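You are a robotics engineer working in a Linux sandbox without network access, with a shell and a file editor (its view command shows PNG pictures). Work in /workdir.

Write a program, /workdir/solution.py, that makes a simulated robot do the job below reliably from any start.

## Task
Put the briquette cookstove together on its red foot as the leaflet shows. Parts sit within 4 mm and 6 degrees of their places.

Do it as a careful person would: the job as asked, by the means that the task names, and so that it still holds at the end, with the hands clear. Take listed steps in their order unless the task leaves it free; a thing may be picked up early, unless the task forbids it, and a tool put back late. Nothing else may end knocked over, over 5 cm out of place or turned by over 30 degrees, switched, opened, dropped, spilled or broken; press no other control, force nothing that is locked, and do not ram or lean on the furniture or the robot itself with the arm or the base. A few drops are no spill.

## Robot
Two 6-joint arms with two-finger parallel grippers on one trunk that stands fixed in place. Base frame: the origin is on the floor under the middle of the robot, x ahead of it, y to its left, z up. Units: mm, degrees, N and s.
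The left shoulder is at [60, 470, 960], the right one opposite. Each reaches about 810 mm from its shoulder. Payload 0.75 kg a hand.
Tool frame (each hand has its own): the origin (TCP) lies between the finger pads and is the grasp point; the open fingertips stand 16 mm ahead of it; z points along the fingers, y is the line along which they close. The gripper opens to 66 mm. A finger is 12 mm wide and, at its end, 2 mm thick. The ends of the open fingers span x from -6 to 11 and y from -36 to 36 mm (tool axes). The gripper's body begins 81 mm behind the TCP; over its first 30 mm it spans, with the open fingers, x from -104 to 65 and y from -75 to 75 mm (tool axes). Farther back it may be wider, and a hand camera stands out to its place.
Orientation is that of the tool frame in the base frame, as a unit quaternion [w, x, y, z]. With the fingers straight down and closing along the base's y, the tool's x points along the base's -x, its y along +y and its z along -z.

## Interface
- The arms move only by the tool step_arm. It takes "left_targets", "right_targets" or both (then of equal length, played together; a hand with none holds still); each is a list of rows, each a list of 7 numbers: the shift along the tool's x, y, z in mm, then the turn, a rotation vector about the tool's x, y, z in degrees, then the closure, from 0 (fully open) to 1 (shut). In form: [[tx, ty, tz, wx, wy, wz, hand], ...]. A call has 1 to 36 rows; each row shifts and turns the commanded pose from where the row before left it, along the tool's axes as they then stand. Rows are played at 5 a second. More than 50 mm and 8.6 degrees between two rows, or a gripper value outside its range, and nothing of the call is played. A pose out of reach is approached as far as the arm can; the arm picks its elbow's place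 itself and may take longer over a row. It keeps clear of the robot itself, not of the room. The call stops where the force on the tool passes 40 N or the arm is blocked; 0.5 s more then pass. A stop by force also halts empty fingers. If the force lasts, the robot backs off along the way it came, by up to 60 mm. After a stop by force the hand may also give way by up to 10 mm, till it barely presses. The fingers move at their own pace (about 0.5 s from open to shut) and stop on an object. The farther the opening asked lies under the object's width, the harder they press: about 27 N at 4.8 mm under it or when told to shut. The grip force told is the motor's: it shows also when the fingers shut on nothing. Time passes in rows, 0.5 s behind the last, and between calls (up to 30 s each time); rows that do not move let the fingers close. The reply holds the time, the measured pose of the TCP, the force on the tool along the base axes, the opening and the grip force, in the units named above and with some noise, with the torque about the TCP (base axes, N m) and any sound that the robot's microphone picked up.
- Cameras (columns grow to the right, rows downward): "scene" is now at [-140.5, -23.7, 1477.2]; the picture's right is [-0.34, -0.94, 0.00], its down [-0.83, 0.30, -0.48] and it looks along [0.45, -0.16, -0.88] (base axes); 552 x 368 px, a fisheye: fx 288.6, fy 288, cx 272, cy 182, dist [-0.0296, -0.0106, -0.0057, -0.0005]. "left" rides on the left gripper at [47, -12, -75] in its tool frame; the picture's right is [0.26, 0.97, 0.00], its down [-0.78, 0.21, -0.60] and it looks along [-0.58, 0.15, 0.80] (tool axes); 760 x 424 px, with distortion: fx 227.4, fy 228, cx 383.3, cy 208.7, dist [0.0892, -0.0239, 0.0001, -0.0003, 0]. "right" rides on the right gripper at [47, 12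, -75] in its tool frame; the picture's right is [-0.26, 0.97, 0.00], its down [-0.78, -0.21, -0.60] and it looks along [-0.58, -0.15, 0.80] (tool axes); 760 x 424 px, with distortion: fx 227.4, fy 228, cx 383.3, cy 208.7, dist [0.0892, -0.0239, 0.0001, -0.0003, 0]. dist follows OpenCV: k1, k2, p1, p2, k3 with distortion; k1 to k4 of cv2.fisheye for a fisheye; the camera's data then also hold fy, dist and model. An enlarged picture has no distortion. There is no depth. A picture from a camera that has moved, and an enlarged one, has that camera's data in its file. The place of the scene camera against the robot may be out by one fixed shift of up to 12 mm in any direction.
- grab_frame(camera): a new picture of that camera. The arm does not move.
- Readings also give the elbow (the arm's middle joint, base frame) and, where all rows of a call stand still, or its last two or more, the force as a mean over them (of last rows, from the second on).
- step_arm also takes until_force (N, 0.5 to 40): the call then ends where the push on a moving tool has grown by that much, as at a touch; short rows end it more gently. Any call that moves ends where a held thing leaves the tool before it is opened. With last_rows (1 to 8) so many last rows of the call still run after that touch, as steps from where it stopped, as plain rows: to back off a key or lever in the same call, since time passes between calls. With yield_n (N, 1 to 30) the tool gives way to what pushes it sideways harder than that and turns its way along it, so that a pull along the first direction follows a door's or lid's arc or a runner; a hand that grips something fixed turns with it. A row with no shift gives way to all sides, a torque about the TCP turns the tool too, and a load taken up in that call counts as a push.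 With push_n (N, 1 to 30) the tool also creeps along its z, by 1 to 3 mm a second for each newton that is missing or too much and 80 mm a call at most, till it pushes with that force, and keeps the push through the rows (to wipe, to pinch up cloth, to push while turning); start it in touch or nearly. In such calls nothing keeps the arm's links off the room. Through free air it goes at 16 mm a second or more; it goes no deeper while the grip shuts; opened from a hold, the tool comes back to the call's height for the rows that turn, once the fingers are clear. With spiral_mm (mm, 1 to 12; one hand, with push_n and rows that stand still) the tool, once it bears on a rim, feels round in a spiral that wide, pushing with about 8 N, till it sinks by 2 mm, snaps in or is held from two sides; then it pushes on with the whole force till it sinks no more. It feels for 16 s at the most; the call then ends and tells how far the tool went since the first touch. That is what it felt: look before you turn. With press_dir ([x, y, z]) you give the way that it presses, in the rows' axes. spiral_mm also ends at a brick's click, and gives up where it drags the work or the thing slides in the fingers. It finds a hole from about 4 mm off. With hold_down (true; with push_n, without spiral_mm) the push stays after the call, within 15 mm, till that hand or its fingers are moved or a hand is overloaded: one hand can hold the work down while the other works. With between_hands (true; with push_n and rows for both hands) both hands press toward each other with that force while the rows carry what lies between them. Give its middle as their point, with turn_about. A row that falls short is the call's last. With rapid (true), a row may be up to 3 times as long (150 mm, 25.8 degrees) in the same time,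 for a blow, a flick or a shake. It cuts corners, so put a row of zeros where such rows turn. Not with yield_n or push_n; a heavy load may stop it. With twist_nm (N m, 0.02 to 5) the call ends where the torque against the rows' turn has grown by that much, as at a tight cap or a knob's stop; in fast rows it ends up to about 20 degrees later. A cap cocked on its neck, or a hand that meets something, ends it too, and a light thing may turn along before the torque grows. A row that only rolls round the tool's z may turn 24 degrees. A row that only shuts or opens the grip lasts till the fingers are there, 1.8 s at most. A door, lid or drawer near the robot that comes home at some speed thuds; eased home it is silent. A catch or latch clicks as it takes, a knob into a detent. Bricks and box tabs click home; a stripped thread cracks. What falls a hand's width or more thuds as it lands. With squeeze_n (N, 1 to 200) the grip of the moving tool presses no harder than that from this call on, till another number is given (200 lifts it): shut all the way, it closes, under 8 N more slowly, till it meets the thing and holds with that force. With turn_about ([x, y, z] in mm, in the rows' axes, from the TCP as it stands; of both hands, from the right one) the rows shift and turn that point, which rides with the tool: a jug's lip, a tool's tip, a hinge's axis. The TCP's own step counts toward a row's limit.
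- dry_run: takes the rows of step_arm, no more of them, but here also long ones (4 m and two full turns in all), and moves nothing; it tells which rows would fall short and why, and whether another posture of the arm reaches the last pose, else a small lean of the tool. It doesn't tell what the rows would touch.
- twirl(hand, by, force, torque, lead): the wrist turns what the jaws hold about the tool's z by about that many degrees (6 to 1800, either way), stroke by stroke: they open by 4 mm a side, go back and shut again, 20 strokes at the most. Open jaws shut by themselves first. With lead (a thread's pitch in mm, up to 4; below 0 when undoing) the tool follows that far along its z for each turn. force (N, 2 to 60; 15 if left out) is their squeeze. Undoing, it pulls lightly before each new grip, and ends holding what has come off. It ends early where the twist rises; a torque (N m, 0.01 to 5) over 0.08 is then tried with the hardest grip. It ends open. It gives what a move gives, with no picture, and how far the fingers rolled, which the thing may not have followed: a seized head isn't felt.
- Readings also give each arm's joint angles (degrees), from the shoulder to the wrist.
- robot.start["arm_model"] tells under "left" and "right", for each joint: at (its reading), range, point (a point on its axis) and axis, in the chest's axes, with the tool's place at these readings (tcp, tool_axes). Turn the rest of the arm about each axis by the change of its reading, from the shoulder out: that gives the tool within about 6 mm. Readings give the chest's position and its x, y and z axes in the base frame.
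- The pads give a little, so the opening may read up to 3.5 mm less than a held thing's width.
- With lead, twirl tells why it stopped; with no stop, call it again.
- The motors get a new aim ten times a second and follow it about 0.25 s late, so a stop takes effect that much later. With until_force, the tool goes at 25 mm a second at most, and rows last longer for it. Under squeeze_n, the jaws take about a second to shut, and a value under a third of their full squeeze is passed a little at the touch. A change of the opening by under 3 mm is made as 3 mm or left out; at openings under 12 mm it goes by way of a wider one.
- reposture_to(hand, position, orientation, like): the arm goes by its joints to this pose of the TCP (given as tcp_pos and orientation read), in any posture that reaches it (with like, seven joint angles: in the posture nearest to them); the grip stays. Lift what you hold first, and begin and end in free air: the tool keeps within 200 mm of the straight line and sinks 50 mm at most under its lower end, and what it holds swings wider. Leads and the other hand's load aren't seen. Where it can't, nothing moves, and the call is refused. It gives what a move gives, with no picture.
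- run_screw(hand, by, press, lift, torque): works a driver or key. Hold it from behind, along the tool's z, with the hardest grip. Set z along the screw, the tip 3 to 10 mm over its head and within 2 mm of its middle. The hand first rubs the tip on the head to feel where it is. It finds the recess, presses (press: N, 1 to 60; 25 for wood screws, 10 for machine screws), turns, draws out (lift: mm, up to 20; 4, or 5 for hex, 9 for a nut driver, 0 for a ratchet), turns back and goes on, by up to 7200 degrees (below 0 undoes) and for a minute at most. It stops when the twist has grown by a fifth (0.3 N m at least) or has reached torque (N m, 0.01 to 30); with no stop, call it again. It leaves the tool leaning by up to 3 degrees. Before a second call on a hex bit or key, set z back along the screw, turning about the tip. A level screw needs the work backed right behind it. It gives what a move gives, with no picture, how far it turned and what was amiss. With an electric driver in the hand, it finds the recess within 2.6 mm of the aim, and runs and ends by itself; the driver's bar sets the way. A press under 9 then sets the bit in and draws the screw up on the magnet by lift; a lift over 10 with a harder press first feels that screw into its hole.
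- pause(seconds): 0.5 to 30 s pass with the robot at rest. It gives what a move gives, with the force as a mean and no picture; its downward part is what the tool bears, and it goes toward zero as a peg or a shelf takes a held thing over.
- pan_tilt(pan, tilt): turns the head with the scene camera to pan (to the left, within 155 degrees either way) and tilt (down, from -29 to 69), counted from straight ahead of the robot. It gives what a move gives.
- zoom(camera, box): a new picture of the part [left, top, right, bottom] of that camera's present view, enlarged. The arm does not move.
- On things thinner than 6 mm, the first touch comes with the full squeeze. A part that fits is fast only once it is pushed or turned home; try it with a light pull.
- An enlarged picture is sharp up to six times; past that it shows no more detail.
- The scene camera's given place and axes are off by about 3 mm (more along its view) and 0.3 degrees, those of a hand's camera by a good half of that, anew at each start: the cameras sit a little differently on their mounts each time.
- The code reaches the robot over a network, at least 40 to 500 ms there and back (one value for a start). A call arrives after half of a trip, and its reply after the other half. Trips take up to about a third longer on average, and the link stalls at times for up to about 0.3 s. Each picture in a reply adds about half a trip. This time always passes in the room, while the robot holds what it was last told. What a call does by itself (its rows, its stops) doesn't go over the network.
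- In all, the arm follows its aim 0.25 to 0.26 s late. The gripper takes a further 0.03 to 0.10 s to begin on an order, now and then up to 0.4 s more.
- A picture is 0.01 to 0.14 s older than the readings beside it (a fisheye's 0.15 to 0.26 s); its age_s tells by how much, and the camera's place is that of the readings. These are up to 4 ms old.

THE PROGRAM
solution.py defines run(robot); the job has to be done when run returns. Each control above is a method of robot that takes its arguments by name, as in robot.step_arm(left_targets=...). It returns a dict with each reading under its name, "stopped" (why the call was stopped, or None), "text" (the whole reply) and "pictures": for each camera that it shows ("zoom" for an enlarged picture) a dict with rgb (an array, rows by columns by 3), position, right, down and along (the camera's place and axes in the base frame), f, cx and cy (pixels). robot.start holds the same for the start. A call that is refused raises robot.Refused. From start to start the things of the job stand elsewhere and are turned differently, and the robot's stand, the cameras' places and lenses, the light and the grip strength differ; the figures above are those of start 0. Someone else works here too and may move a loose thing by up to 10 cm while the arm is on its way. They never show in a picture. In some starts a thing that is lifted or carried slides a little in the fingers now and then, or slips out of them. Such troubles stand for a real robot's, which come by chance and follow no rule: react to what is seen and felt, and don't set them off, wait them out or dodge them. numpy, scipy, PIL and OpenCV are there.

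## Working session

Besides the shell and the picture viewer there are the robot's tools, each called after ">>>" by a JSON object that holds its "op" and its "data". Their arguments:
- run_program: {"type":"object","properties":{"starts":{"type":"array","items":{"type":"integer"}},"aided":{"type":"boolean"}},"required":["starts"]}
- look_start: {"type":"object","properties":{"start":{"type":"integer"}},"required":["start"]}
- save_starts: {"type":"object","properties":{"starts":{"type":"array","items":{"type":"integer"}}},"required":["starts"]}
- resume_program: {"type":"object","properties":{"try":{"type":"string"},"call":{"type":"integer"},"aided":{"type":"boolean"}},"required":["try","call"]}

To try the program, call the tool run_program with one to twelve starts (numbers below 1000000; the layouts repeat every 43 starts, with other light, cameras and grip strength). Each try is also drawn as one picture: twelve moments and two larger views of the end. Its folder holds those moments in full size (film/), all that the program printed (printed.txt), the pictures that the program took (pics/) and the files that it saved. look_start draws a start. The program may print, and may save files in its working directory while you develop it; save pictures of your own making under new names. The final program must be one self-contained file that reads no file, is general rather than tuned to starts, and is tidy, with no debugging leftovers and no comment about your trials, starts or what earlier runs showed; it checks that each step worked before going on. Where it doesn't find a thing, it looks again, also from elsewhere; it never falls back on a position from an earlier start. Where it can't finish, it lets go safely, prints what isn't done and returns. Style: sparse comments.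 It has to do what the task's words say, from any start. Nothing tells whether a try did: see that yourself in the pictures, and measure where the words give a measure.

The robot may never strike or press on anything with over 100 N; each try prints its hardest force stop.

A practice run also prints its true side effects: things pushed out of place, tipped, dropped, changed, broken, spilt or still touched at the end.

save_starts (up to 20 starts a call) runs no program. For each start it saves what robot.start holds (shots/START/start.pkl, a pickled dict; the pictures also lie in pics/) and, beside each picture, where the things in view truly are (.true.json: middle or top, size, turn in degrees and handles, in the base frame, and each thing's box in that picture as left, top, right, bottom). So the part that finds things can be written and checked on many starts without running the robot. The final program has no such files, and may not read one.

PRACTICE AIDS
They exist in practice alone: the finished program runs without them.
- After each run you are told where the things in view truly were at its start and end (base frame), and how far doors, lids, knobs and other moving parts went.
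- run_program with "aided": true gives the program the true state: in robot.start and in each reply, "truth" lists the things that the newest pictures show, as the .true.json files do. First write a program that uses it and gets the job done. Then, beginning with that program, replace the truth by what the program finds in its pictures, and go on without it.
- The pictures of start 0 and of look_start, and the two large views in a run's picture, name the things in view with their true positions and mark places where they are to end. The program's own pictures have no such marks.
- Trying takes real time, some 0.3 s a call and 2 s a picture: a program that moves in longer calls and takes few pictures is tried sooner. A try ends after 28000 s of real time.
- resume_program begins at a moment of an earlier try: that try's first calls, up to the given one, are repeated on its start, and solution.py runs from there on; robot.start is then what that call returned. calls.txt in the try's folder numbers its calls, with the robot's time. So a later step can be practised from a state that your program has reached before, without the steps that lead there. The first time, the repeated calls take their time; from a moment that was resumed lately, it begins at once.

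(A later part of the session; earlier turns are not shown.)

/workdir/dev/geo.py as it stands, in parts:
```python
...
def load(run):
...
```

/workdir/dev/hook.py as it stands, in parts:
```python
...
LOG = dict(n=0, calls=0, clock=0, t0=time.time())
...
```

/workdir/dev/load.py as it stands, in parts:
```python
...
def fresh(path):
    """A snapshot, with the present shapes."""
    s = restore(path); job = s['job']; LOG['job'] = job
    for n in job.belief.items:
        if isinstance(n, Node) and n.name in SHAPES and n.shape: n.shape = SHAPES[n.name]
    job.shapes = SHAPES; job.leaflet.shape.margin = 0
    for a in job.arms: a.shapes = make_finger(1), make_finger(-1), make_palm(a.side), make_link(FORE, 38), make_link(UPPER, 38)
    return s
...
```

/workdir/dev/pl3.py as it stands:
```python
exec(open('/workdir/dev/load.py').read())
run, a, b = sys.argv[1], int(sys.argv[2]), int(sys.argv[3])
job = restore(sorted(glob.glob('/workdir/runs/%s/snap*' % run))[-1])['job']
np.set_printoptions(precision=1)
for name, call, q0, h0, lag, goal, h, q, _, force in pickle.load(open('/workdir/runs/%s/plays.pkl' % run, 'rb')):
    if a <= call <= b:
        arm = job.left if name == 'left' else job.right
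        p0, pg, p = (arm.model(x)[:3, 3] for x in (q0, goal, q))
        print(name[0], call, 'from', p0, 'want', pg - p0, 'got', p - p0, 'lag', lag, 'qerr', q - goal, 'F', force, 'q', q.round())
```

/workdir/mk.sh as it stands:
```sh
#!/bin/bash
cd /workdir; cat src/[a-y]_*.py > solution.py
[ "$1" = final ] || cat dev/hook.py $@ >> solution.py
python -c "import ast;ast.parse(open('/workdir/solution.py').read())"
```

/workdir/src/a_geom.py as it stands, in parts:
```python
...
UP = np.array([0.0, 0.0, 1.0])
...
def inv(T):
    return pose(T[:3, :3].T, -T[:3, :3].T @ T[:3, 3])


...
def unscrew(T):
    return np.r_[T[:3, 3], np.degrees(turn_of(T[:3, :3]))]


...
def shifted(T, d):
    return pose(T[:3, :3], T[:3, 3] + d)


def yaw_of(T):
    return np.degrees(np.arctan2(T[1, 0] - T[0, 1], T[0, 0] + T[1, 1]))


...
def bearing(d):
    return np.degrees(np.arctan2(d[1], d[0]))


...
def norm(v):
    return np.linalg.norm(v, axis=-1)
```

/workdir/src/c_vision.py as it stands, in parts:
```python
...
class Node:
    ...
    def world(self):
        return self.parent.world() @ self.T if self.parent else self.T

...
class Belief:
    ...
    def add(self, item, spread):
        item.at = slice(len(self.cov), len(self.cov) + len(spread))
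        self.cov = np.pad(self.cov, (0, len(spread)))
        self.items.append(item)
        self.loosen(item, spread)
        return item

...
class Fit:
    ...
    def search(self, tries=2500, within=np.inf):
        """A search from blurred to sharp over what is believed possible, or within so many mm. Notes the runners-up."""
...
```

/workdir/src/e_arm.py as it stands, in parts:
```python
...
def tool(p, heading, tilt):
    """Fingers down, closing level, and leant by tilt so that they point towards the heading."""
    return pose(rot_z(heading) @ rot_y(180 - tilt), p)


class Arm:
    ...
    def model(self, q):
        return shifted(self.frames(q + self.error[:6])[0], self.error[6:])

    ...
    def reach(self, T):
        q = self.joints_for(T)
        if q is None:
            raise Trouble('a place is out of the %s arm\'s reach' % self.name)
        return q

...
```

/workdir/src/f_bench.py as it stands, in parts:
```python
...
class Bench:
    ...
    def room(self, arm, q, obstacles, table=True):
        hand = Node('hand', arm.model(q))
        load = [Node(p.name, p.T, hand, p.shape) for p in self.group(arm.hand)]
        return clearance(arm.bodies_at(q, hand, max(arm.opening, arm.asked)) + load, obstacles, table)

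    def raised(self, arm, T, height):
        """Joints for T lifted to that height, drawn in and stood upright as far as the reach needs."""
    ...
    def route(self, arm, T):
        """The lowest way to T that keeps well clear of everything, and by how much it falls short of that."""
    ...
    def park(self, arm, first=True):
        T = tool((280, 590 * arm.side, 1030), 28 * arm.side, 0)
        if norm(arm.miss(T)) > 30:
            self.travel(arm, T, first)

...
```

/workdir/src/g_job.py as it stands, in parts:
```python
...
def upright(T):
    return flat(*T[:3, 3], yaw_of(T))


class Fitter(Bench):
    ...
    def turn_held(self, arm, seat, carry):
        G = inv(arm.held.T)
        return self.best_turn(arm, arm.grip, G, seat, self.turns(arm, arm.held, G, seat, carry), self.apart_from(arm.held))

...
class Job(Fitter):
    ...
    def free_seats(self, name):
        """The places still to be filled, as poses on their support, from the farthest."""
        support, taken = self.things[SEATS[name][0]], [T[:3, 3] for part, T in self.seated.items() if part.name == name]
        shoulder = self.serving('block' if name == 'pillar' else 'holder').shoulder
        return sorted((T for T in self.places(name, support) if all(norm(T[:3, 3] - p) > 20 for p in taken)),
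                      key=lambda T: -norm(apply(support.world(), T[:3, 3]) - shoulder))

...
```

```bash
cd /workdir && awk '$1>=335 && $1<=361' runs/024_start51/log.txt | cut -c1-190 | head -20; python dev/pl3.py 024_start51 336 372; python - <<'EOF'
import glob
fs=sorted(glob.glob('/workdir/runs/024_start51/snap*'));print(fs)
EOF
```

```text
337  410 plan right jacket 1.65 width 3 low 77 tilt 0.0
340  422    look071 jacket [6.5] |r 1.00/128 d2.4,0.4 all 0.98 m0.99 firm 1.00
345  428    look072 jacket [3.1] |r 0.97/97 d0.3,0.1 all 0.97 m0.97 firm 0.66
351  435 at grip [-0.3 -0.  -1.1]
354  438    look073 jacket [11.9] |r 0.81/85 d1.5,1.1 all 0.85 m0.82 firm 0.58
354  438    look074 jacket [32.2] |r 0.85/86 d3.0,2.0 all 0.88 m0.86 firm 0.70
354  438 held [ 0.9  2.7 -1.1  1.9 -0.7  0.1] 2.6
361  455    look075 jacket+grate [5.0, 8.0] |r 0.82/87 d3.8,2.4|l 1.00/64 d4.1,2.5|r 0.00/0 d2.5,0.2|l 0.71/105 d2.0,0.2 all 0.85 m0.71 firm 0.59 0.42
361  455    look076 grate [12.4] |r 0.00/0 d2.8,0.3 all 0.87 m0.24 firm 1.00
361  455    look077 grate [9.9] |l 0.72/105 d2.1,0.2 all 0.84 m0.73 firm 0.48
361  455    look078 jacket+grate [32.2, 34.4] |r 0.74/87 d1.4,0.8|l 0.98/63 d2.1,1.0|r 0.00/0 d2.5,0.4|l 0.71/104 d0.0,0.0 all 0.85 m0.71 firm 0.48 0.42
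361  455    look079 jacket+grate [33.8, 35.8] |r 0.67/89 d6.9,1.0|l 0.98/64 d9.0,0.9|r 0.00/0 d2.9,0.2|l 0.71/104 d0.2,0.0 all 0.84 m0.69 firm 0.26 0.42
361  455    look080 jacket+grate [35.3, 37.2] |r 0.69/89 d15.7,1.0|l 0.98/65 d17.9,0.9|r 0.00/0 d3.0,0.2|l 0.71/104 d0.2,0.0 all 0.84 m0.69 firm 0.27 0.42
361  455    look081 jacket+grate [30.8, 33.0] |r 0.60/58 d1.7,2.1|l 0.35/57 d3.0,2.1|r 0.00/0 d2.8,0.3|l 0.71/104 d0.0,0.0 all 0.81 m0.25 firm 0.11 0.42
361  455 align [ 235.9 -117.    98.8] 3.17
r 339 from [ 456.5 -232.2  868.7] want [108.5   8.1  26.2] got [112.5  12.3  22.8] lag [ 0.4  5.1  2.  -0.4 -7.2  0.6] qerr [ 0.3  2.  -3.2 -0.4  1.3  0.4] F [-15.2  -9.3  -2. ] q [30. 49. 46. -5. 83. 73.]
r 341 from [ 569.1 -219.2  891.1] want [ -6.4  -5.8 -12. ] got [ 0.2 -2.2 -8.8] lag [ 0.1  4.   3.  -0.1 -8.1  0.3] qerr [ 0.   1.  -2.4 -0.   0.4  0.6] F [17.   9.5 -0.1] q [29. 48. 51. -5. 79. 73.]
r 342 from [ 569.3 -221.4  882.4] want [-6.6 -3.6 -6.2] got [-2.1 -1.3 -0.8] lag [ 0.1  3.3  4.1 -0.1 -8.4 -0.1] qerr [-0.  -0.1 -0.8  0.  -0.4  0.3] F [17.   9.8 -0.6] q [29. 47. 53. -5. 78. 73.]
r 343 from [ 567.2 -222.7  881.5] want [-4.6 -2.3 -5.6] got [-6.8 -3.9 -8.7] lag [ 0.1  3.4  4.6 -0.1 -8.1 -0.3] qerr [-0.  -0.1  0.7 -0.  -0.1 -0.1] F [6.9 3.2 2.9] q [29. 47. 54. -5. 78. 73.]
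r 344 from [ 560.5 -226.5  872.8] want [2.2 1.5 0.3] got [1.5 0.8 1.6] lag [ 0.1  3.4  4.1 -0.1 -8.  -0.2] qerr [-0.  -0.3  0.3 -0.1  0.  -0. ] F [-13.8  -8.1   0.4] q [29. 47. 54. -5. 78. 73.]
r 346 from [ 562.  -225.   874.3] want [  0.7   0.1 -12. ] got [  0.4  -0.2 -10.3] lag [ 0.2  3.6  3.9 -0.1 -8.  -0.2] qerr [-0.  -0.7  1.  -0.  -0.9  0. ] F [4.9 3.2 3. ] q [29. 47. 56. -5. 75. 73.]
r 347 from [ 562.4 -225.3  864. ] want [  0.3   0.3 -12. ] got [ 0.5  0.4 -7.9] lag [ 0.2  4.1  3.2 -0.  -7.4 -0.2] qerr [ 0.  -0.6  0.3 -0.  -0.1 -0. ] F [-2.  -0.5  2.7] q [29. 48. 56. -5. 74. 73.]
r 348 from [ 562.9 -224.9  856.1] want [ -0.1  -0.1 -12. ] got [ -2.5  -1.7 -11.8] lag [ 0.2  4.6  3.  -0.  -7.3 -0.2] qerr [-0.1 -0.8  1.4  0.1 -0.7 -0.1] F [3.8 2.9 3.7] q [29. 48. 58. -5. 73. 72.]
r 349 from [ 560.4 -226.6  844.4] want [ 2.4  1.5 -4.2] got [ 0.3  0.6 -6.5] lag [ 0.2  5.1  2.  -0.1 -6.8 -0.1] qerr [-0.   0.   0.4  0.1  0.1 -0. ] F [-14.2  -8.6   0.6] q [29. 49. 57. -5. 73. 73.]
r 350 from [ 560.6 -225.9  837.9] want [2.2 0.9 0.2] got [ 0.8  0.2 -1.2] lag [ 0.2  5.1  1.7 -0.1 -6.9 -0.1] qerr [ 0.1  0.1  0.  -0.2  0.3  0.1] F [-12.6  -8.1   1.6] q [29. 49. 57. -5. 73. 73.]
r 351 from [ 561.4 -225.7  836.7] want [1.4 0.6 1.3] got [1.1 0.6 0.2] lag [ 0.1  5.   1.7 -0.  -7.1 -0.2] qerr [ 0.1 -0.1  0.3 -0.2 -0.3  0.1] F [-12.4  -7.4   1.5] q [29. 49. 57. -5. 72. 73.]
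r 353 from [ 562.8 -224.4  836.9] want [-0.3 -0.  42. ] got [ 5.4  3.6 39.2] lag [ 0.1  5.1  1.4  0.1 -6.8 -0.3] qerr [-0.   2.3 -3.8  0.3  1.7 -0.3] F [-4.  -2.4 -7.3] q [29. 49. 49. -4. 80. 72.]
l 355 from [350.6 -39.2 924.5] want [-71.4 639.  103.7] got [-71.8 639.5 104.9] lag [ 0.1 -0.8  0.1 -0.2 -0.3  0.2] qerr [ 1.2 -0.5  0.1 -1.4 -0.3  1.5] F [6.4 4.  2.6] q [ 32. -20. 116.  -7.  85.   1.]
r 357 from [ 568.3 -220.4  876.1] want [-154.1  128.9  126.5] got [  4.9   1.2 127. ] lag [ 0.1  4.   2.5 -0.1 -7.9 -0. ] qerr [-21.7  21.  -39.1   2.   16.5  69.7] F [-3.2 -1.4 -1.3] q [ 29.  55.  13.  -5. 107.  72.]
l 358 from [ 278.7  600.3 1029.3] want [  17.  -477.5 -161.4] got [  11.6 -478.7 -162.2] lag [-0.8 -0.5 -0.   0.8 -0.  -0.9] qerr [-1.  -0.2  0.6  0.8 -0.4 -1.1] F [-3.2  6.4  2.1] q [-56.  12. 115.  -5.  39.  -0.]
r 364 from [ 573.9 -218.3 1004.4] want [-160.4  127.7   -8.7] got [ 2.7  5.7 -3. ] lag [ 1.2  3.   3.5 -1.1 -8.9 -1.1] qerr [-20.8  18.4 -35.2   0.5  12.1  68.4] F [-9.3 -4.5 -3.8] q [ 30.  54.  16.  -4. 104.  70.]
r 366 from [ 576.6 -212.6 1001.4] want [-163.3  122.9   -6.2] got [ 2.1 -8.4  4.1] lag [  2.2   1.9   4.6  -1.5 -10.   -2.1] qerr [-21.3  18.2 -35.7  -0.8  12.9  71.4] F [-7.5 -4.3 -2.3] q [ 29.  54.  15.  -5. 105.  72.]
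r 369 from [ 578.7 -221.  1005.5] want [-165.5  131.4   -8.8] got [ 2.9 -0.  -3.1] lag [  3.3   0.9   5.6  -0.9 -11.   -3.2] qerr [-21.1  17.5 -33.5  -1.8  10.8  73.2] F [6.4 3.7 0.6] q [ 29.  53.  17.  -6. 103.  74.]
r 372 from [ 581.6 -221.  1002.4] want [-168.4  131.4   -6.9] got [ 2.7 -1.6 13. ] lag [  4.3  -0.2   6.7   0.1 -12.1  -4.2] qerr [-21.1  17.  -35.3  -2.6  11.1  75.2] F [-7.3 -3.5 -4.8] q [ 29.  53.  15.  -7. 103.  76.]
['/workdir/runs/024_start51/snap0112_released.pkl', '/workdir/runs/024_start51/snap0156_released.pkl', '/workdir/runs/024_start51/snap0203_released.pkl', '/workdir/runs/024_start51/snap0248_released.pkl', '/workdir/runs/024_start51/snap0293_released.pkl', '/workdir/runs/024_start51/snap0334_released.pkl', '/workdir/runs/024_start51/snap0361_weak.pkl', '/workdir/runs/024_start51/snap0381_trouble.pkl', '/workdir/runs/024_start51/snap0383_weak.pkl', '/workdir/runs/024_start51/snap0393_trouble.pkl', '/workdir/runs/024_start51/snap0396_trouble.pkl', '/workdir/runs/024_start51/snap0427_trouble.pkl', '/workdir/runs/024_start51/snap0455_trouble.pkl', '/workdir/runs/024_start51/snap0483_trouble.pkl', '/workdir/runs/024_start51/snap0511_trouble.pkl', '/workdir/runs/024_start51/snap0529_trouble.pkl', '/workdir/runs/024_start51/snap0529_weak.pkl', '/workdir/runs/024_start51/snap0539_trouble.pkl', '/workdir/runs/024_start51/snap0539_weak.pkl', '/workdir/runs/024_start51/snap0549_trouble.pkl', '/workdir/runs/024_start51/snap0549_weak.pkl', '/workdir/runs/024_start51/snap0559_trouble.pkl', '/workdir/runs/024_start51/snap0559_weak.pkl', '/workdir/runs/024_start51/snap0569_trouble.pkl', '/workdir/runs/024_start51/snap0569_weak.pkl', '/workdir/runs/024_start51/snap0579_trouble.pkl', '/workdir/runs/024_start51/snap0579_weak.pkl', '/workdir/runs/024_start51/snap0589_trouble.pkl',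 '/workdir/runs/024_start51/snap0589_weak.pkl']
```

```bash
cd /workdir && grep -c TEXT runs/024_start*/log.txt; grep TEXT runs/02[34]_start*/log.txt | cut -c1-300 | head -20; python dev/pl3.py 024_start51 0 338 | grep "^r" | cut -c1-200 | awk 'NR>=25'
```

```text
runs/024_start1/log.txt:0
runs/024_start46/log.txt:0
runs/024_start51/log.txt:0
runs/024_start52/log.txt:0
runs/024_start53/log.txt:0
runs/024_start54/log.txt:0
runs/024_start55/log.txt:0
runs/024_start57/log.txt:0
runs/024_start58/log.txt:0
runs/024_start59/log.txt:0
runs/024_start61/log.txt:0
runs/024_start62/log.txt:0
r 176 from [ 177.7 -201.9  866.6] want [285.7 -99.2 -24.6] got [ 268.9 -112.4    0.6] lag [ 0.1  3.   2.9 -2.7 -3.   2.9] qerr [-0.  -4.7  1.4 -4.2  5.2  6.1] F [2.1 0.8 3.9] q [ 20.  19. 105.  11.  5
r 221 from [ 446.6 -315.6  862.9] want [-32.6  83.7  -4.7] got [-43.8  72.6   2.5] lag [ 0.1  4.   1.9 -1.7 -4.1  1.9] qerr [ 0.4 -1.8  0.  -5.7  3.6  8.8] F [ 7.2  2.8 -1.2] q [ 26.  20. 108.  26.  5
r 265 from [ 403.  -242.8  866.3] want [-124.9 -351.6  166.2] got [-119.9 -359.9  192.8] lag [-0.2  5.1  1.9 -0.6 -5.1  0.8] qerr [-2.1  1.7 -6.4  1.2  5.3 -1.2] F [ 7.2 -3.8  3. ] q [-29. -21. 113.  
r 267 from [ 283.1 -602.7 1059.2] want [ 179.4  374.9 -197.3] got [ 169.7  368.7 -188.1] lag [ 0.8  4.   3.  -1.4 -6.2  1.7] qerr [ 0.7 -2.3  1.5 -2.6  1.4  4.4] F [-8.1 -5.7  0.1] q [ 29.  27.  92.  
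```

```bash
cd /workdir && python dev/pl3.py 024_start51 0 338 | grep "^r" | cut -c1-230; awk '$1<=180' runs/024_start51/log.txt | grep -v "look[0-9]\|down\|find" | cut -c1-150
```

```text
r 2 from [ 326.2 -158.  1026.9] want [ -35.2 -432.2   10.5] got [ -35.3 -433.3   12.7] lag [ 0.  -0.7  0.2  0.  -0.2  0. ] qerr [-1.1 -0.6  0.2  1.1 -0.4 -1.2] F [ 5.  -2.9  1.4] q [-30. -21. 117.   1.  83.  -2.]
r 23 from [ 290.9 -591.3 1039.7] want [ 149.8  504.5 -211.6] got [ 144.1  506.4 -218.8] lag [ 0.8 -0.3  0.1 -0.8  0.1  0.9] qerr [ 0.8  0.9 -0.4 -0.8  0.7  1.1] F [-6.6 -9.5  1.9] q [ 53.  40.  78. -16.  50.  52.]
r 29 from [435.3 -84.7 820.1] want [ -6.   11.9 -11. ] got [-5.9 12.9 -8.5] lag [ 0.2 -0.9  0.3 -0.2 -0.4  0.1] qerr [ 0.1 -0.3  0.  -0.1 -0.1 -0.1] F [1.5 3.  2.5] q [ 55.  41.  80. -21.  46.  53.]
r 30 from [429.4 -71.7 811.6] want [-0.  -1.1 -5.2] got [-0.5 -0.7 -5.2] lag [ 0.1 -0.7  0.3 -0.1 -0.4  0.2] qerr [ 0.1 -0.1  0.2 -0.2 -0.3 -0.1] F [-2.4 -2.9  2.1] q [ 55.  41.  80. -21.  45.  53.]
r 32 from [428.9 -72.8 805.8] want [  0.7   0.4 -12. ] got [  0.8   0.2 -11.8] lag [ 0.1 -0.7  0.1 -0.  -0.1  0.2] qerr [-0.  -0.  -0.   0.   0.1 -0.2] F [-4.6 -7.8  1.9] q [ 55.  43.  80. -22.  44.  54.]
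r 33 from [429.6 -72.5 794. ] want [ 0.   0.1 -9.7] got [-0.1  0.2 -9.8] lag [ 0.1 -0.6  0.2 -0.  -0.2  0.4] qerr [ 0.1  0.1 -0.2 -0.2  0.3  0.2] F [0.7 1.3 2.8] q [ 55.  44.  80. -23.  43.  55.]
r 34 from [429.5 -72.3 784.2] want [ 0.2 -0.1 -4.8] got [-0.7  0.3 -4.3] lag [ 0.  -0.7  0.3  0.1 -0.4  0.2] qerr [ 0.1 -0.1 -0.   0.   0.1  0.3] F [-0.8  0.9  3.5] q [ 55.  44.  80. -23.  42.  55.]
r 36 from [429.  -72.1 779.6] want [-13.3   7.8  -0.1] got [-5.4  1.9  0.1] lag [-0.1 -0.7  0.3  0.1 -0.5 -0. ] qerr [-1.   0.  -0.1 -0.2 -0.   0.1] F [ 6.2  0.2 -3.2] q [ 55.  43.  83. -21.  39.  48.]
r 39 from [423.5 -70.8 779.2] want [-12.    8.1   0.4] got [-8.3  4.9  0.2] lag [ 0.6 -0.7  0.3  0.3 -0.5 -0.1] qerr [-0.4  0.1 -0.1 -0.6  0.1  0.7] F [10.7  6.  -5.6] q [ 56.  43.  84. -21.  39.  47.]
r 42 from [415.6 -66.6 779.1] want [-10.8   7.9   0.7] got [-11.    6.8   0.2] lag [ 0.9 -0.7  0.4  0.7 -0.6 -0.6] qerr [ 0.  -0.1  0.3 -0.4 -0.1  0.8] F [10.   5.9 -5. ] q [ 57.  42.  85. -20.  38.  44.]
r 45 from [404.6 -60.3 778.9] want [-9.1  7.9  0.7] got [-10.6   7.3   0.7] lag [ 0.9 -0.7  0.2  1.  -0.5 -1.1] qerr [ 0.  -0.1  0.3  0.3  0.  -0.5] F [ 5.5  2.  -6.2] q [ 58.  42.  85. -19.  37.  39.]
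r 48 from [394.2 -53.6 779.4] want [-7.9  7.9  0.4] got [-6.6  6.1  0.4] lag [ 0.9 -0.6 -0.   0.7 -0.5 -0.8] qerr [-0.3 -0.   0.   0.3  0.2 -0.3] F [ 8.5  5.3 -5.3] q [ 59.  42.  86. -17.  36.  35.]
r 51 from [387.7 -48.3 779.4] want [-7.3  7.9  0.3] got [-7.4  8.2  0.8] lag [ 1.  -0.6 -0.   0.5 -0.6 -0.6] qerr [ 0.1 -0.1  0.  -0.3 -0.   0.2] F [ 5.9  0.6 -2. ] q [ 60.  42.  86. -17.  35.  32.]
r 54 from [380.8 -41.1 779.8] want [-7.3  7.7  0.1] got [-3.9  5.  -0.3] lag [ 1.  -0.5 -0.   0.7 -0.6 -0.8] qerr [-0.5 -0.   0.2  0.1 -0.2 -0.4] F [  0.  -13.    4.4] q [ 60.  42.  86. -15.  35.  28.]
r 57 from [377.3 -37.  778.7] want [-7.8  7.3  1. ] got [-6.7  6.6 -1. ] lag [ 1.3 -0.5 -0.2  0.6 -0.5 -0.5] qerr [-0.   0.3 -0.  -0.5 -0.2  0.5] F [  0.9 -10.9   4.4] q [ 61.  42.  85. -15.  35.  26.]
r 60 from [371.  -31.1 777.6] want [-8.1  6.8  2.4] got [-12.7   9.6   0.9] lag [ 1.4 -0.7 -0.1  1.  -0.4 -0.8] qerr [ 0.5  0.3 -0.2  0.5  0.2 -0.8] F [  1.1  -5.1 -11. ] q [ 62.  42.  85. -13.  35.  22.]
r 63 from [358.3 -22.3 778.2] want [-7.4  7.2  1.9] got [-10.    8.2   1.2] lag [ 1.  -0.9  0.   0.7 -0.5 -0.3] qerr [ 0.3  0.1 -0.   0.   0.1 -0.1] F [  4.2   0.6 -10. ] q [ 63.  42.  85. -13.  35.  20.]
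r 66 from [347.2 -13.7 779.2] want [-7.2  7.2  1.1] got [-3.3  4.1  0.6] lag [ 0.8 -0.9  0.   0.7 -0.6 -0.2] qerr [-0.5  0.   0.1 -0.1  0.1  0.4] F [ -2.9 -17.5   2.1] q [ 64.  42.  85. -12.  35.  19.]
r 69 from [344.5 -10.6 778.9] want [0. 0. 0.] got [-0.7  1.   0.7] lag [-0.1 -0.7  0.3  0.1 -0.5 -0. ] qerr [ 0.2 -0.  -0.1 -0.4  0.   0.5] F [-1.5  0.3 -0.9] q [ 64.  42.  85. -12.  35.  19.]
r 71 from [346.3  -9.7 779.9] want [-0.5  0.1 42.1] got [ 0.2 -1.6 40.8] lag [-0.1 -0.7  0.3  0.1 -0.5 -0. ] qerr [-0.2 -0.1  0.4  0.1 -0.3 -0.2] F [-0.2 -0.8 -6.1] q [ 63.  38.  84. -11.  39.  17.]
r 88 from [347.1 -12.3 820.4] want [ -66.5 -581.9  212.4] got [ -65.2 -581.7  214.8] lag [ 0.1 -0.6  0.   0.  -0.3  0.1] qerr [-0.9 -0.6  0.1  1.3 -0.6 -1. ] F [ 6.4 -2.   1.8] q [-28. -23. 119.  -4.  82.  -1.]
r 90 from [ 281.8 -594.  1035.2] want [ -89.7  495.7 -234.4] got [ -89.9  500.  -177.3] lag [ 0.7 -0.2 -0.  -0.9  0.1  0.8] qerr [ 0.7 -6.4 -3.3  1.9  9.7 -3.7] F [0.3 2.7 4.2] q [ 82.  18. 109. -27.  49.  87.]
r 129 from [191.1 -96.6 853.5] want [  87.1 -497.8  179.6] got [  78.7 -500.8  230.5] lag [ 0.2  0.9  1.  -1.9 -0.9  1.9] qerr [-1.4 -1.5 -8.6 -0.4  9.6 -0. ] F [ 6.5 -3.7  3.4] q [-29. -24. 110.  -5.  92.  -1.]
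r 132 from [ 269.7 -597.4 1083.9] want [ -81.3  407.3 -250.3] got [ -92.7  398.3 -213.6] lag [ 1.1  1.9  2.1 -1.7 -2.   1.9] qerr [  1.5  -7.8  -1.2  12.2   8.  -14.6] F [-1.8  2.9  4.4] q [ 87.  -2. 138. -44.  38.  91.]
r 176 from [ 177.7 -201.9  866.6] want [285.7 -99.2 -24.6] got [ 268.9 -112.4    0.6] lag [ 0.1  3.   2.9 -2.7 -3.   2.9] qerr [-0.  -4.7  1.4 -4.2  5.2  6.1] F [2.1 0.8 3.9] q [ 20.  19. 105.  11.  54. -82.]
r 221 from [ 446.6 -315.6  862.9] want [-32.6  83.7  -4.7] got [-43.8  72.6   2.5] lag [ 0.1  4.   1.9 -1.7 -4.1  1.9] qerr [ 0.4 -1.8  0.  -5.7  3.6  8.8] F [ 7.2  2.8 -1.2] q [ 26.  20. 108.  26.  53. -95.]
r 265 from [ 403.  -242.8  866.3] want [-124.9 -351.6  166.2] got [-119.9 -359.9  192.8] lag [-0.2  5.1  1.9 -0.6 -5.1  0.8] qerr [-2.1  1.7 -6.4  1.2  5.3 -1.2] F [ 7.2 -3.8  3. ] q [-29. -21. 113.  -4.  88.  -2.]
r 267 from [ 283.1 -602.7 1059.2] want [ 179.4  374.9 -197.3] got [ 169.7  368.7 -188.1] lag [ 0.8  4.   3.  -1.4 -6.2  1.7] qerr [ 0.7 -2.3  1.5 -2.6  1.4  4.4] F [-8.1 -5.7  0.1] q [ 29.  27.  92.  11.  61. -91.]
  0    0 gauge left True [0.2 2.1 3.6 0.  0.1 0.1] [3.8 3.2 4.7 1.9 2.1 1.3]
  0    0 gauge right False [0. 0. 0. 0. 0. 0.] [14.  14.  22.   2.5  2.5  2.5]
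 19   12 site [371. -50.] from [ 424.9 -124.4] edge 276.0
 22   12 tow -0.12 right [60.2  0.   0. ] tilt 18.0
 24   28 gauge right True [ 0.9 -1.7 -0.7  0.2  0.1  0.1] [3.9 3.2 4.9 1.9 2.1 1.4]
 34   37 at grip [-0.9  0.4  0.4]
 38   41    towed [ 421.6 -122.8] 88.05 [ 1.4  0.3 -0. ] 21.5 [ 6.2  0.2 -3.2] [ 0.6 -0.7  0.3  0.3 -0.5 -0.1]
 41   44    towed [ 417.7 -118.6] 91.77 [1.9 0.3 0.1] 21.4 [10.7  6.  -5.6] [ 0.9 -0.7  0.4  0.7 -0.6 -0.6]
 44   46    towed [ 412.3 -112. ] 97.15 [ 2.2  0.3 -0. ] 21.2 [10.   5.9 -5. ] [ 0.9 -0.7  0.2  1.  -0.5 -1.1]
 47   49    towed [ 407.2 -104.2] 102.57 [ 2.3  0.4 -0.4] 21.2 [ 5.5  2.  -6.2] [ 0.9 -0.6 -0.   0.7 -0.5 -0.8]
 50   52    towed [403.8 -98. ] 105.99 [ 2.3  0.4 -0.4] 21.2 [ 8.5  5.3 -5.3] [ 1.  -0.6 -0.   0.5 -0.6 -0.6]
 53   54    towed [400.3 -89.6] 109.58 [ 2.1  0.4 -0.6] 21.2 [ 5.9  0.6 -2. ] [ 1.  -0.5 -0.   0.7 -0.6 -0.8]
 56   57    towed [398.8 -84.8] 111.91 [2.2 0.4 0.3] 21.2 [  0.  -13.    4.4] [ 1.3 -0.5 -0.2  0.6 -0.5 -0.5]
 59   59    towed [395.2 -78. ] 115.01 [2.3 0.5 1.7] 21.2 [  0.9 -10.9   4.4] [ 1.4 -0.7 -0.1  1.  -0.4 -0.8]
 62   62    towed [385.8 -67.5] 119.22 [2.  0.3 1.3] 21.2 [  1.1  -5.1 -11. ] [ 1.  -0.9  0.   0.7 -0.5 -0.3]
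 65   64    towed [377.7 -57.5] 122.15 [1.7 0.3 0.6] 21.2 [  4.2   0.6 -10. ] [ 0.8 -0.9  0.   0.7 -0.6 -0.2]
 68   66    towed [375.5 -53.7] 123.28 [1.6 0.2 0.6] 21.2 [ -2.9 -17.5   2.1] [ 1.1 -0.9 -0.   0.8 -0.7 -0.5]
 76   71 plan left cup 3.23 width 58 low 8 tilt 36.0
 84   87 at grip [-1.  -0.6 -0.4]
 87   90 held [ 0.7 -0.8  0.   0.4  0.7  0. ] 55.4
 93  110 align [-0.5 -1.9 36.3] 0.9
 98  114 align [-0.9 -0.3 15.4] 0.19
102  117 align [-0.7  0.7  8.3] 0.26
107  121 align [ 1.2 -0.7  0.3] 0.6
112  126 released cup [ 1.2  0.4  0.1 -0.2 -0.2  0.3] 0.95
115  126 plan left pillar 0.88 width 12 low 30 tilt 27.0
125  140 at grip [0.9 0.5 0.2]
128  144 held [-0.1 -0.5  0.1  0.  -0.   0. ] 10.9
134  167 align [-1.5 -0.3 42.4] 1.1
138  170 align [-0.   0.8 29.9] 0.2
142  173 align [-0.9 -0.1 21. ] 0.19
151  181 align [-0.  -0.3  0.1] 0.04
156  187 released pillar [ 0.3  0.3 -0.1  0.2 -0.5 -0.2] 0.98
159  187 plan left pillar 0.68 width 12 low 30 tilt 18.0
169  203 at grip [ 0.2  0.9 -0.3]
172  207 held [-0.4 -0.8  0.3 -0.5  0.4 -0. ] 10.8
178  228 align [-1.3  1.5 39.7] 1.73
```

```bash
cd /workdir && cat dev/dry.py | head -30; cat dev/t1.py; sed -n 86,93p runs/024_start51/calls.txt; cat > dev/t4.py <<'EOF'
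def _run(robot):
    job = Job.__new__(Job); LOG['job'] = job
    s = robot.start
    print({k: v for k, v in s.items() if k not in ('pictures', 'arm_model')})
    for k in range(2):
        r = robot.step_arm(right_targets=[[0, 0, 0, 0, 0, 0, 0]] * 2); print(r['text'])
    r = robot.dry_run(right_targets=[[0, 0, 10, 0, 0, 0, 0]] * 8); print({k: v for k, v in r.items() if k != 'pictures'})
    r = robot.dry_run(right_targets=[[0, 0, -10, 0, 0, 0, 0]] * 8); print({k: v for k, v in r.items() if k != 'pictures'})
    r = robot.reposture_to(hand='right', position=s['right_tcp_pos'], orientation=s['right_orientation'], like=s['right_joint angles']); print(r['text'])
    p = np.array(s['right_tcp_pos']) + (0, 0, 60)
    r = robot.reposture_to(hand='right', position=list(p), orientation=s['right_orientation'], like=s['right_joint angles']); print(r['text'])
    job.arms = job.parts = []
EOF
./mk.sh dev/t4.py
```

```text
exec(open('/workdir/dev/vz.py').read())
VERB=False
def note(*a):
    if VERB: print(*a)
class R: pass
class FakeMap:
    def __init__(s,job): s.edge=min(min(apply(p.world(),p.shape.corners)[:,0].min() for p in job.parts)-15,365)
    def is_bare(s,*a): return True
def world(s):
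    r=R(); r.start=pickle.load(open(f'/workdir/shots/{s}/start.pkl','rb')); job=Job(r)
    B=truth_nodes(start_truth(s),job.shapes)
    for k,v in job.things.items(): v.T=B[k].T
    job.parts=[p for v in job.stock.values() for p in v]; job.missing=[]; job.map=FakeMap(job)
    return job,B
def dry(s):
    t0=time.time(); job,B=world(s); site=job.choose_site(); out='%2d edge %d foot %s -> %s '%(s,job.map.edge,job.foot.T[:2,3].round(),site.round())
    if norm(site-job.foot.T[:2,3])>14:
        for p in job.in_the_way(site):
            for spot in job.free_spots(p,job.sweep(site))[:30:3]:
                plan=job.plan([p],spot,30)
                if plan.arm: p.T=spot; out+='[%s %.1f %s]'%(p.name,plan.cost,spot[:2,3]); break
            else: out+='[%s FAIL]'%p.name
        while norm(site-job.foot.T[:2,3])>14:
            try: arm,socket,G=job.plan_tow(site)
            except Trouble: out+=' TOWFAIL'; job.foot.T[:2,3]=site; break
            n=0
            while norm(site-job.foot.T[:2,3])>8:
                goal=towed(job.foot.T,socket,site,10)
                if arm.strain(goal@G)>6 or job.room(arm,arm.reach(goal@G),[p for p in job.parts if p is not job.foot])<0: break
                job.foot.T=goal; n+=1

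def _run(robot):
    job = restore('/workdir/runs/016_start7/snap0659_trouble.pkl', robot)['job']; LOG['job'] = job
    job.site, job.tries = job.foot.T[:2, 3], Counter()
    for a in job.arms: a.taken = a.held.T if a.held else None
    job.recover()
    try:
        job.work()
    except (Trouble, robot.Refused) as error:
        print('Stopped, as %s. Not done: %s.' % (error, ', '.join(job.steps_left())))
    job.withdraw()
86 90.4 s step_arm
87 90.5 s zoom
88 95.9 s step_arm
89 102.2 s step_arm
90 108.8 s step_arm
91 110.3 s step_arm
92 110.4 s zoom
93 110.6 s zoom
```

>>> {"op": "resume_program", "data": {"try": "024_start51", "call": 90}}

```text
start 51: the program crashed; ended at 111 s after 5 calls; force stops 0; side effects: cs pan is still touched; cs pan does not stay where it was left; picture: runs/025_start51/film.png
truly, at the start (base frame, mm): stove foot middle [414.0, -121.0, 756.0], turned -5.0 degrees; ash cup middle [562.0, 9.0, 751.0], turned -134.0 degrees; pillar middle [365.0, 216.0, 778.0], turned -118.0 degrees; pillar middle [343.0, 173.0, 778.0], turned -118.0 degrees; pillar middle [321.0, 130.0, 778.0], turned -118.0 degrees; grate middle [499.0, 180.0, 749.0], turned -5.0 degrees; clay liner middle [525.0, 380.0, 776.0], turned 46.0 degrees; stove jacket middle [587.0, -176.0, 790.0], turned -39.0 degrees; top ring middle [506.0, -390.0, 755.0], turned 29.0 degrees; pot rest middle [368.0, -275.0, 770.0], turned -105.0 degrees; pot rest middle [355.0, -321.0, 770.0], turned -105.0 degrees; pot rest middle [343.0, -368.0, 770.0], turned -105.0 degrees; slotted holder middle [355.0, -321.0, 751.0], turned -105.0 degrees; pillar block middle [343.0, 173.0, 753.0], turned -118.0 degrees
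truly, at the end (base frame, mm): stove foot middle [366.0, -51.0, 756.0], turned 33.0 degrees; ash cup middle [366.0, -52.0, 801.0], turned -176.0 degrees; pillar middle [365.0, 216.0, 778.0], turned -118.0 degrees; pillar middle [343.0, 173.0, 778.0], turned -118.0 degrees; pillar middle [321.0, 130.0, 778.0], turned -118.0 degrees; grate middle [499.0, 180.0, 749.0], turned -5.0 degrees; clay liner middle [525.0, 380.0, 776.0], turned 46.0 degrees; stove jacket middle [587.0, -176.0, 790.0], turned -39.0 degrees; top ring middle [506.0, -390.0, 755.0], turned 29.0 degrees; pot rest middle [368.0, -275.0, 770.0], turned -105.0 degrees; pot rest middle [355.0, -321.0, 770.0], turned -105.0 degrees; pot rest middle [343.0, -368.0, 770.0], turned -105.0 degrees; pillar block middle [343.0, 173.0, 753.0], turned -118.0 degrees; slotted holder middle [355.0, -321.0, 751.0], turned -105.0 degrees; leaflet middle [810.0, 9.0, 873.0], turned -92.0 degrees
_orientation: [0.179, -0.112, 0.977, 0.013]
right_wrist_force: [-0.1, 3.4, 2.7]
right_mean force: [0.35, 3.16, 2.95]
right_moment: [-0.17, -0.03, -0.1]
right_opening: 66.0
right_gripper_force: 0.0
right_joint angles: [82.5, 18.6, 0.0, 109.5, -26.6, 48.4, 86.5]
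right_elbow: [80.0, -318.9, 1224.9]
right joints allow a turn about the tool's z of: [10.0, 0.0]
chest position: [-0.2, 0.2, 960.0]
chest axes: [[1.0, 0.0, 0.0], [0.0, 1.0, 0.0], [0.0, 0.0, 1.0]]
head pan, tilt: [0.0, 48.0]
clock: 111.1
left_tcp_pos: [377.2, -42.1, 822.3]
left_orientation: [0.195, 0.696, 0.629, -0.286]
left_wrist_force: [-0.4, 1.2, 2.0]
left_mean force: [-0.61, 0.67, 1.92]
left_moment: [0.08, 0.07, -0.1]
left_opening: 55.4
left_gripper_force: 22.3
left_joint angles: [48.0, 46.6, 0.0, 73.0, 48.2, 46.0, -78.1]
left_elbow: [232.8, 278.1, 1123.1]
right_tcp_pos: [179.5, -72.1, 853.3]
right_orientation: [0.179, -0.112, 0.977, 0.012]
right_wrist_force: [1.3, 2.9, 2.2]
right_mean force: [0.17, 3.31, 2.56]
right_moment: [-0.19, -0.01, -0.1]
right_opening: 66.0
right_gripper_force: 0.0
right_joint angles: [82.5, 18.6, 0.0, 109.5, -26.6, 48.4, 86.5]
right_elbow: [80.0, -318.9, 1224.9]
right joints allow a turn about the tool's z of: [10.0, 0.0]
chest position: [-0.2, 0.2, 960.0]
chest axes: [[1.0, 0.0, 0.0], [0.0, 1.0, 0.0], [0.0, 0.0, 1.0]]
head pan, tilt: [0.0, 48.0]
{'stopped': None, 'text': "right hand would fall short: row 1, 2, 3, 4, 5, 6, 7, 8 (row 1: the arm would meet the robot's body; short by 10.0 mm and 0.0 degrees; no clear posture reaches the last pose from here; it does with the tool turned by [14.0, 25.0, 7.0] degrees about the base axes)", 'right hand would fall short': "row 1, 2, 3, 4, 5, 6, 7, 8 (row 1: the arm would meet the robot's body; short by 10.0 mm and 0.0 degrees; no clear posture reaches the last pose from here; it does with the tool turned by [14.0, 25.0, 7.0] degrees about the base axes)"}
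{'stopped': None, 'text': 'every row is in reach', 'every row is in reach': ''}
EXC Refused: it found no way there; nothing moved
Traceback (most recent call last):
  File "solution.py", line 1989, in run
    for a in job.arms: note(a.name, a.error, unscrew(inv(a.mount) @ a.camera.T), a.lag)
             ^^^^^^^^
AttributeError: 'Job' object has no attribute 'arms'
```

```bash
cd /workdir && head -c 2500 runs/025_start51/printed.txt; echo; ls runs/025_start51; python - <<'EOF'
import pickle,glob,numpy as np
np.set_printoptions(suppress=True,precision=1,linewidth=200)
for f in sorted(glob.glob('/workdir/runs/02[234]_start*/plays.pkl')):
    P=pickle.load(open(f,'rb'))
    big=[(n[0],c,(q-g)) for n,c,q0,h0,lag,g,h,q,_,F in P if np.abs(q-g).max()>3.5]
    if big: print(f.split('/')[3],len(big),[(a,b,list(c.round(1))) for a,b,c in big[:2]])
EOF
```

```text
{'stopped': None, 'text': "clock: 108.8\nleft_tcp_pos: [377.1, -42.4, 823.1]\nleft_orientation: [0.195, 0.697, 0.628, -0.286]\nleft_wrist_force: [1.0, 0.4, 2.1]\nleft_moment: [0.07, 0.11, -0.12]\nleft_opening: 55.4\nleft_gripper_force: 22.0\nleft_joint angles: [48.0, 46.6, 0.0, 73.0, 48.1, 46.0, -78.1]\nleft_elbow: [232.8, 278.1, 1123.1]\nright_tcp_pos: [180.4, -70.8, 855.7]\nright_orientation: [0.18, -0.112, 0.977, 0.013]\nright_wrist_force: [0.9, 2.1, 3.6]\nright_moment: [-0.18, -0.02, -0.11]\nright_opening: 44.2\nright_gripper_force: 0.0\nright_joint angles: [82.5, 18.5, 0.0, 109.1, -26.5, 48.9, 86.5]\nright_elbow: [80.0, -318.9, 1224.9]\nright hand out of reach, approached as far as the arm can: row 28 (row 28: the arm would meet the robot's body; short by 13.0 mm and 0.0 degrees)\nright joints allow a turn about the tool's z of: [10.0, 0.0]\nchest position: [-0.2, 0.2, 960.0]\nchest axes: [[1.0, 0.0, 0.0], [0.0, 1.0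, 0.0], [0.0, 0.0, 1.0]]\nhead pan, tilt: [0.0, 48.0]", 'clock': 108.8, 'left_tcp_pos': [377.1, -42.4, 823.1], 'left_orientation': [0.195, 0.697, 0.628, -0.286], 'left_wrist_force': [1.0, 0.4, 2.1], 'left_moment': [0.07, 0.11, -0.12], 'left_opening': 55.4, 'left_gripper_force': 22.0, 'left_joint angles': [48.0, 46.6, 0.0, 73.0, 48.1, 46.0, -78.1], 'left_elbow': [232.8, 278.1, 1123.1], 'right_tcp_pos': [180.4, -70.8, 855.7], 'right_orientation': [0.18, -0.112, 0.977, 0.013], 'right_wrist_force': [0.9, 2.1, 3.6], 'right_moment': [-0.18, -0.02, -0.11], 'right_opening': 44.2, 'right_gripper_force': 0.0, 'right_joint angles': [82.5, 18.5, 0.0, 109.1, -26.5, 48.9, 86.5], 'right_elbow': [80.0, -318.9, 1224.9], 'right hand out of reach, approached as far as the arm can': "row 28 (row 28: the arm would meet the robot's body; short by 13.0 mm and 0.0 degrees)", "right joints allow a turn about the tool's z of": [10.0, 0.0], 'chest position': [-0.2, 0.2, 960.0], 'chest axes': [[1.0, 0.0, 0.0], [0.0, 1.0, 0.0], [0.0, 0.0, 1.0]], 'head pan, tilt': [0.0, 48.0]}
clock: 110.1
left_tcp_pos: [377.0, -42.3, 822.8]
left_orientation: [0.195, 0.696, 0.629, -0.286]
left_wrist_force: [-0.7, 0.2, 1.3]
left_mean force: [-0.4, 0.67, 1.86]
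left_moment: [0.1, 0.11, -0.16]
left_opening: 55.4
left_gripper_force: 22.2
left_joint angles: [48.0, 46.6, 0.0, 73.0, 48.1, 46.0, -78.1]
left_elbow: [232.8, 278.1, 1123.1]
right_tcp_pos: [179.6, -71.9, 853.6]
right_orientation: [0.179, -0.112, 0.977, 0.013]
right_wrist_force: [-0.1, 3.4, 2.7]
right_mean force: [0.35, 3.16, 2.95]
ri
calls.txt
film
film.png
log.txt
plays.pkl
printed.txt
solution.py
024_start51 24 [('r', 90, [np.float64(0.7), np.float64(-6.4), np.float64(-3.3), np.float64(1.9), np.float64(9.7), np.float64(-3.7)]), ('r', 129, [np.float64(-1.4), np.float64(-1.5), np.float64(-8.6), np.float64(-0.4), np.float64(9.6), np.float64(-0.0)])]
```

View /workdir/runs/025_start51/film.png

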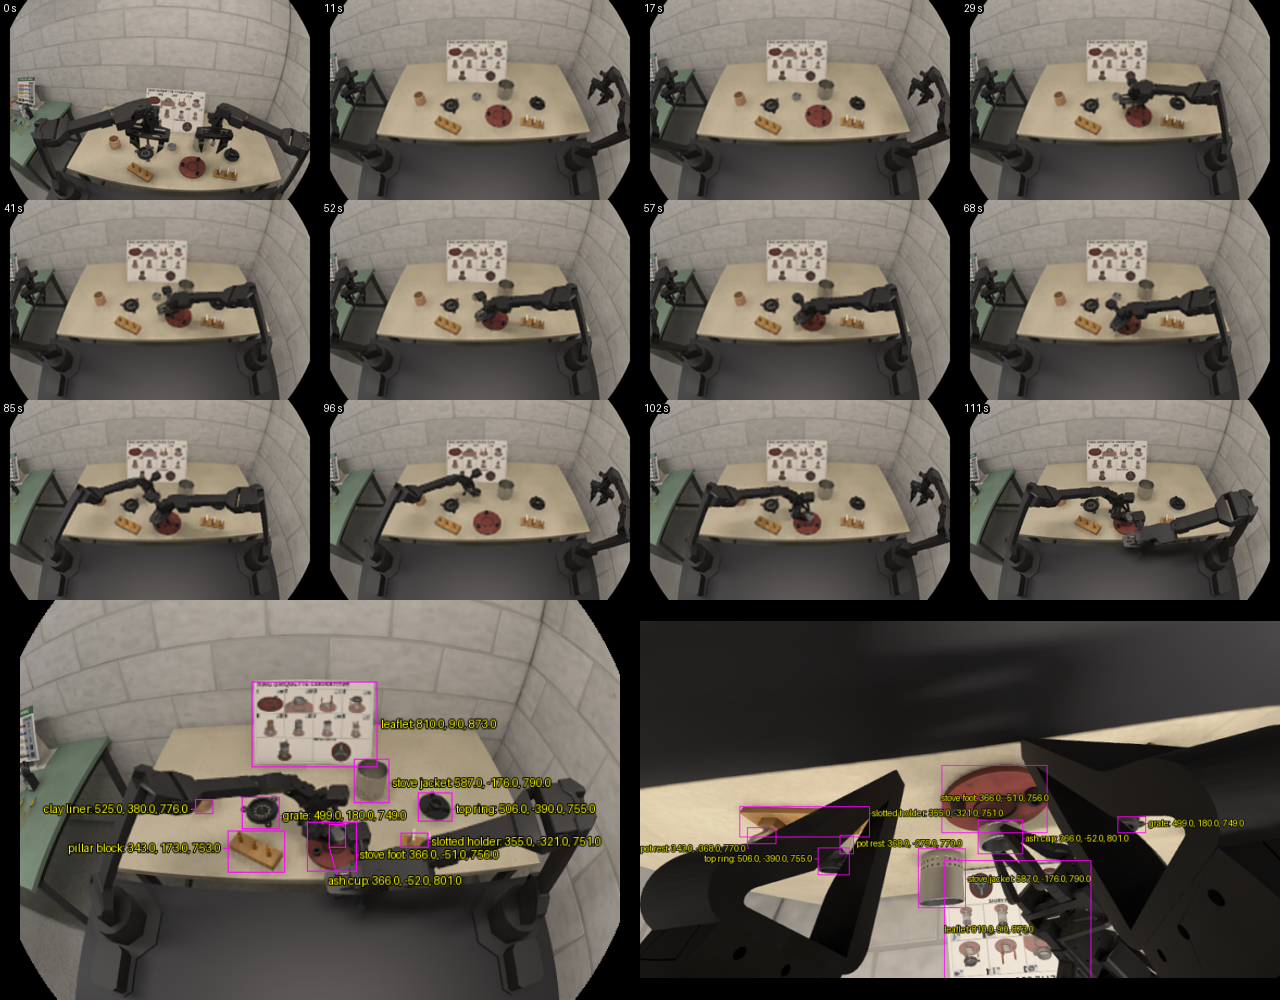

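```bash
cd /workdir && export OMP_NUM_THREADS=1 OPENBLAS_NUM_THREADS=1 && cat > dev/t4.py <<'EOF'
import re
def _run(robot):
    job = Job(robot); arm = job.right
    job.park(job.left); job.park(job.right)
    def probe(p, d, heading=0, n=30):
        keep = arm.commanded; rows = []
        for T in (tool((p[0], p[1], 1000), heading, 0), tool(p, heading, 0)):
            rows.append(unscrew(inv(arm.commanded) @ T)); arm.commanded = T
        for k in range(n):
            T = shifted(arm.commanded, d); rows.append(unscrew(inv(arm.commanded) @ T)); arm.commanded = T
        arm.commanded = keep
        r = robot.dry_run(right_targets=[[*map(float, x), 1.0] for x in rows])
        m = re.search(r'\(row (\d+): (.*?); short by (\S+)', r['text'])
        print(p, d, heading, (np.add(p, np.multiply(d, int(m[1]) - 2 - float(m[3]) / norm(np.array(d, float)))), m[2]) if m else r['text'])
    for y in (0, -150, -300, -450, -600):
        for x in (100, 160, 190, 220, 250):
            probe((x, y, 950), (0, 0, -8), bearing((x - 60, y + 470)) * .7)
    for y in (0, -150, -300, -450, -600):
        for z in (810, 780, 750):
            probe((400, y, z), (-8, 0, 0), 0)
EOF
./mk.sh dev/t4.py; cat > dev/r3.py <<'EOF'
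exec(open('/workdir/dev/load.py').read())
note = print
job = fresh('/workdir/runs/024_start59/snap0433_trouble.pkl')['job']; arm = job.right; part = arm.held
support = job.things['jacket']
for offset in job.free_seats('ring'):
    cost, turn = job.turn_held(arm, upright(support.world() @ offset), 38); print(cost, yaw_of(turn))
    T = shifted(upright(support.world() @ offset @ turn), UP * 38) @ inv(part.T)
    print(arm.q, arm.reach(T), arm.hand.T[:3, 3], T[:3, 3], job.left.hand.T[:3, 3])
    s, way = job.route(arm, T); print(s, np.array(way), [arm.model(q)[:3, 3] for q in way])
    obstacles = job.obstacles(arm)
    for height in min(arm.hand.T[2, 3], T[2, 3]) + np.array([0, 30, 60, 90, 120, 160, 200, 250, 300]):
        way = [arm.q, job.raised(arm, arm.hand.T, height), job.raised(arm, T, height), arm.reach(T)]
        worst = min(((job.room(arm, q, [o], False), o.name, k, q, arm.model(q)[:3, 3]) for k, (a, b) in enumerate(zip(way, way[1:])) for q in np.linspace(a, b, 12) for o in obstacles), key=lambda x: x[0])
        print(height, worst, min(job.room(arm, q, []) for a, b in zip(way, way[1:]) for q in np.linspace(a, b, 12)))
EOF
python dev/r3.py
```

```text
0.11346205498361932 0.0
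[ -2.4  49.8  70.3  52.8  32.1 -65.9] [ 55.5  25.3  81.  -35.3  44.   61.1] [ 701.  -403.   815.9] [440.8 -20.4 980.9] [ 279.4  587.5 1033.6]
10.610116675773522 [[ -2.4  49.8  70.3  52.8  32.1 -65.9]
 [ -2.4  36.6  54.8  31.4  55.  -38.5]
 [ 55.5  23.7  76.8 -31.6  48.7  56. ]
 [ 55.5  25.3  81.  -35.3  44.   61.1]] [array([ 701. , -402.8,  816.2]), array([ 701. , -402.8, 1016.2]), array([ 440.9,  -20.2, 1016.2]), array([440.9, -20.2, 981.2])]
815.8854970731321 (np.float64(-1.0542552792382551), 'jacket', 1, array([ 45. ,  29.8,  79.1, -19.3,  41.9,  38. ]), array([497.5, -69.1, 934.7])) 37.37316012536269
845.8854970731321 (np.float64(-1.233179844698796), 'jacket', 1, array([ 45. ,  29.2,  79. , -20.1,  42.3,  38.9]), array([498.6, -70.9, 940.9])) 37.37316012536269
875.8854970731321 (np.float64(-1.437374580828397), 'jacket', 1, array([ 45. ,  28.7,  78.9, -20.8,  42.8,  39.7]), array([499.8, -72.5, 947.1])) 37.37316012536269
905.8854970731321 (np.float64(0.9820344858424761), 'jacket', 1, array([ 45. ,  28.2,  78.6, -21.4,  43.3,  40.5]), array([501.1, -73.9, 953.3])) 37.37316012536269
935.8854970731321 (np.float64(6.106922675496321), 'jacket', 1, array([ 45. ,  27.9,  78.2, -22. ,  44. ,  41.2]), array([502.6, -75.1, 959.5])) 37.37316012536269
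975.8854970731321 (np.float64(3.8532091811500777), 'leaflet', 0, array([ -2.4,  44.2,  66. ,  44.4,  39.8, -55.5]), array([ 707.1, -398.3,  890.3])) 37.37316012536269
1015.8854970731321 (np.float64(-0.009288469238072139), 'leaflet', 0, array([ -2.4,  43.8,  63.2,  43.1,  42.5, -53.4]), array([ 710.8, -395.6,  909. ])) 37.37316012536269
1065.8854970731322 (np.float64(-7.015001215194616), 'leaflet', 0, array([ -2.4,  44.3,  58.1,  41.7,  46.7, -50.9]), array([ 717.7, -391.3,  932.8])) 37.37316012536269
1115.8854970731322 (np.float64(-8.595414640826675), 'leaflet', 0, array([ -2.5,  44.9,  57.7,  43.4,  46.8, -52.5]), array([ 719.2, -389. ,  930. ])) 37.37316012536269
```

>>> {"op": "resume_program", "data": {"try": "024_start51", "call": 0}}

```text
refused: call: 1 to 590 in that try
```

```bash
cd /workdir && python - <<'EOF'
import json,glob
for n in range(30):
    seen=None
    for f in glob.glob(f'shots/{n}/pics/*.true.json'):
        d=json.load(open(f)); 
        for t in (d if isinstance(d,list) else d.get('things',d)):
            if 'leaflet' in str(t.get('name','')): seen=t
    print(n, {k:v for k,v in (seen or {}).items() if k not in('box','name')})
EOF
```

```text
0 {}
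1 {}
2 {}
3 {}
4 {}
5 {}
6 {}
7 {}
8 {}
9 {'centre': [811.0, -68.0, 873.0], 'size': [420.0, 193.0, 265.0], 'yaw': -84.0, 'tilt': 0, 'foot_top_z': [740.0, 1005.0]}
10 {}
11 {}
12 {}
13 {}
14 {}
15 {}
16 {}
17 {}
18 {}
19 {}
20 {}
21 {}
22 {}
23 {}
24 {}
25 {}
26 {}
27 {}
28 {}
29 {'centre': [803.0, -140.0, 873.0], 'size': [420.0, 193.0, 265.0], 'yaw': -96.0, 'tilt': 0, 'foot_top_z': [740.0, 1005.0]}
```

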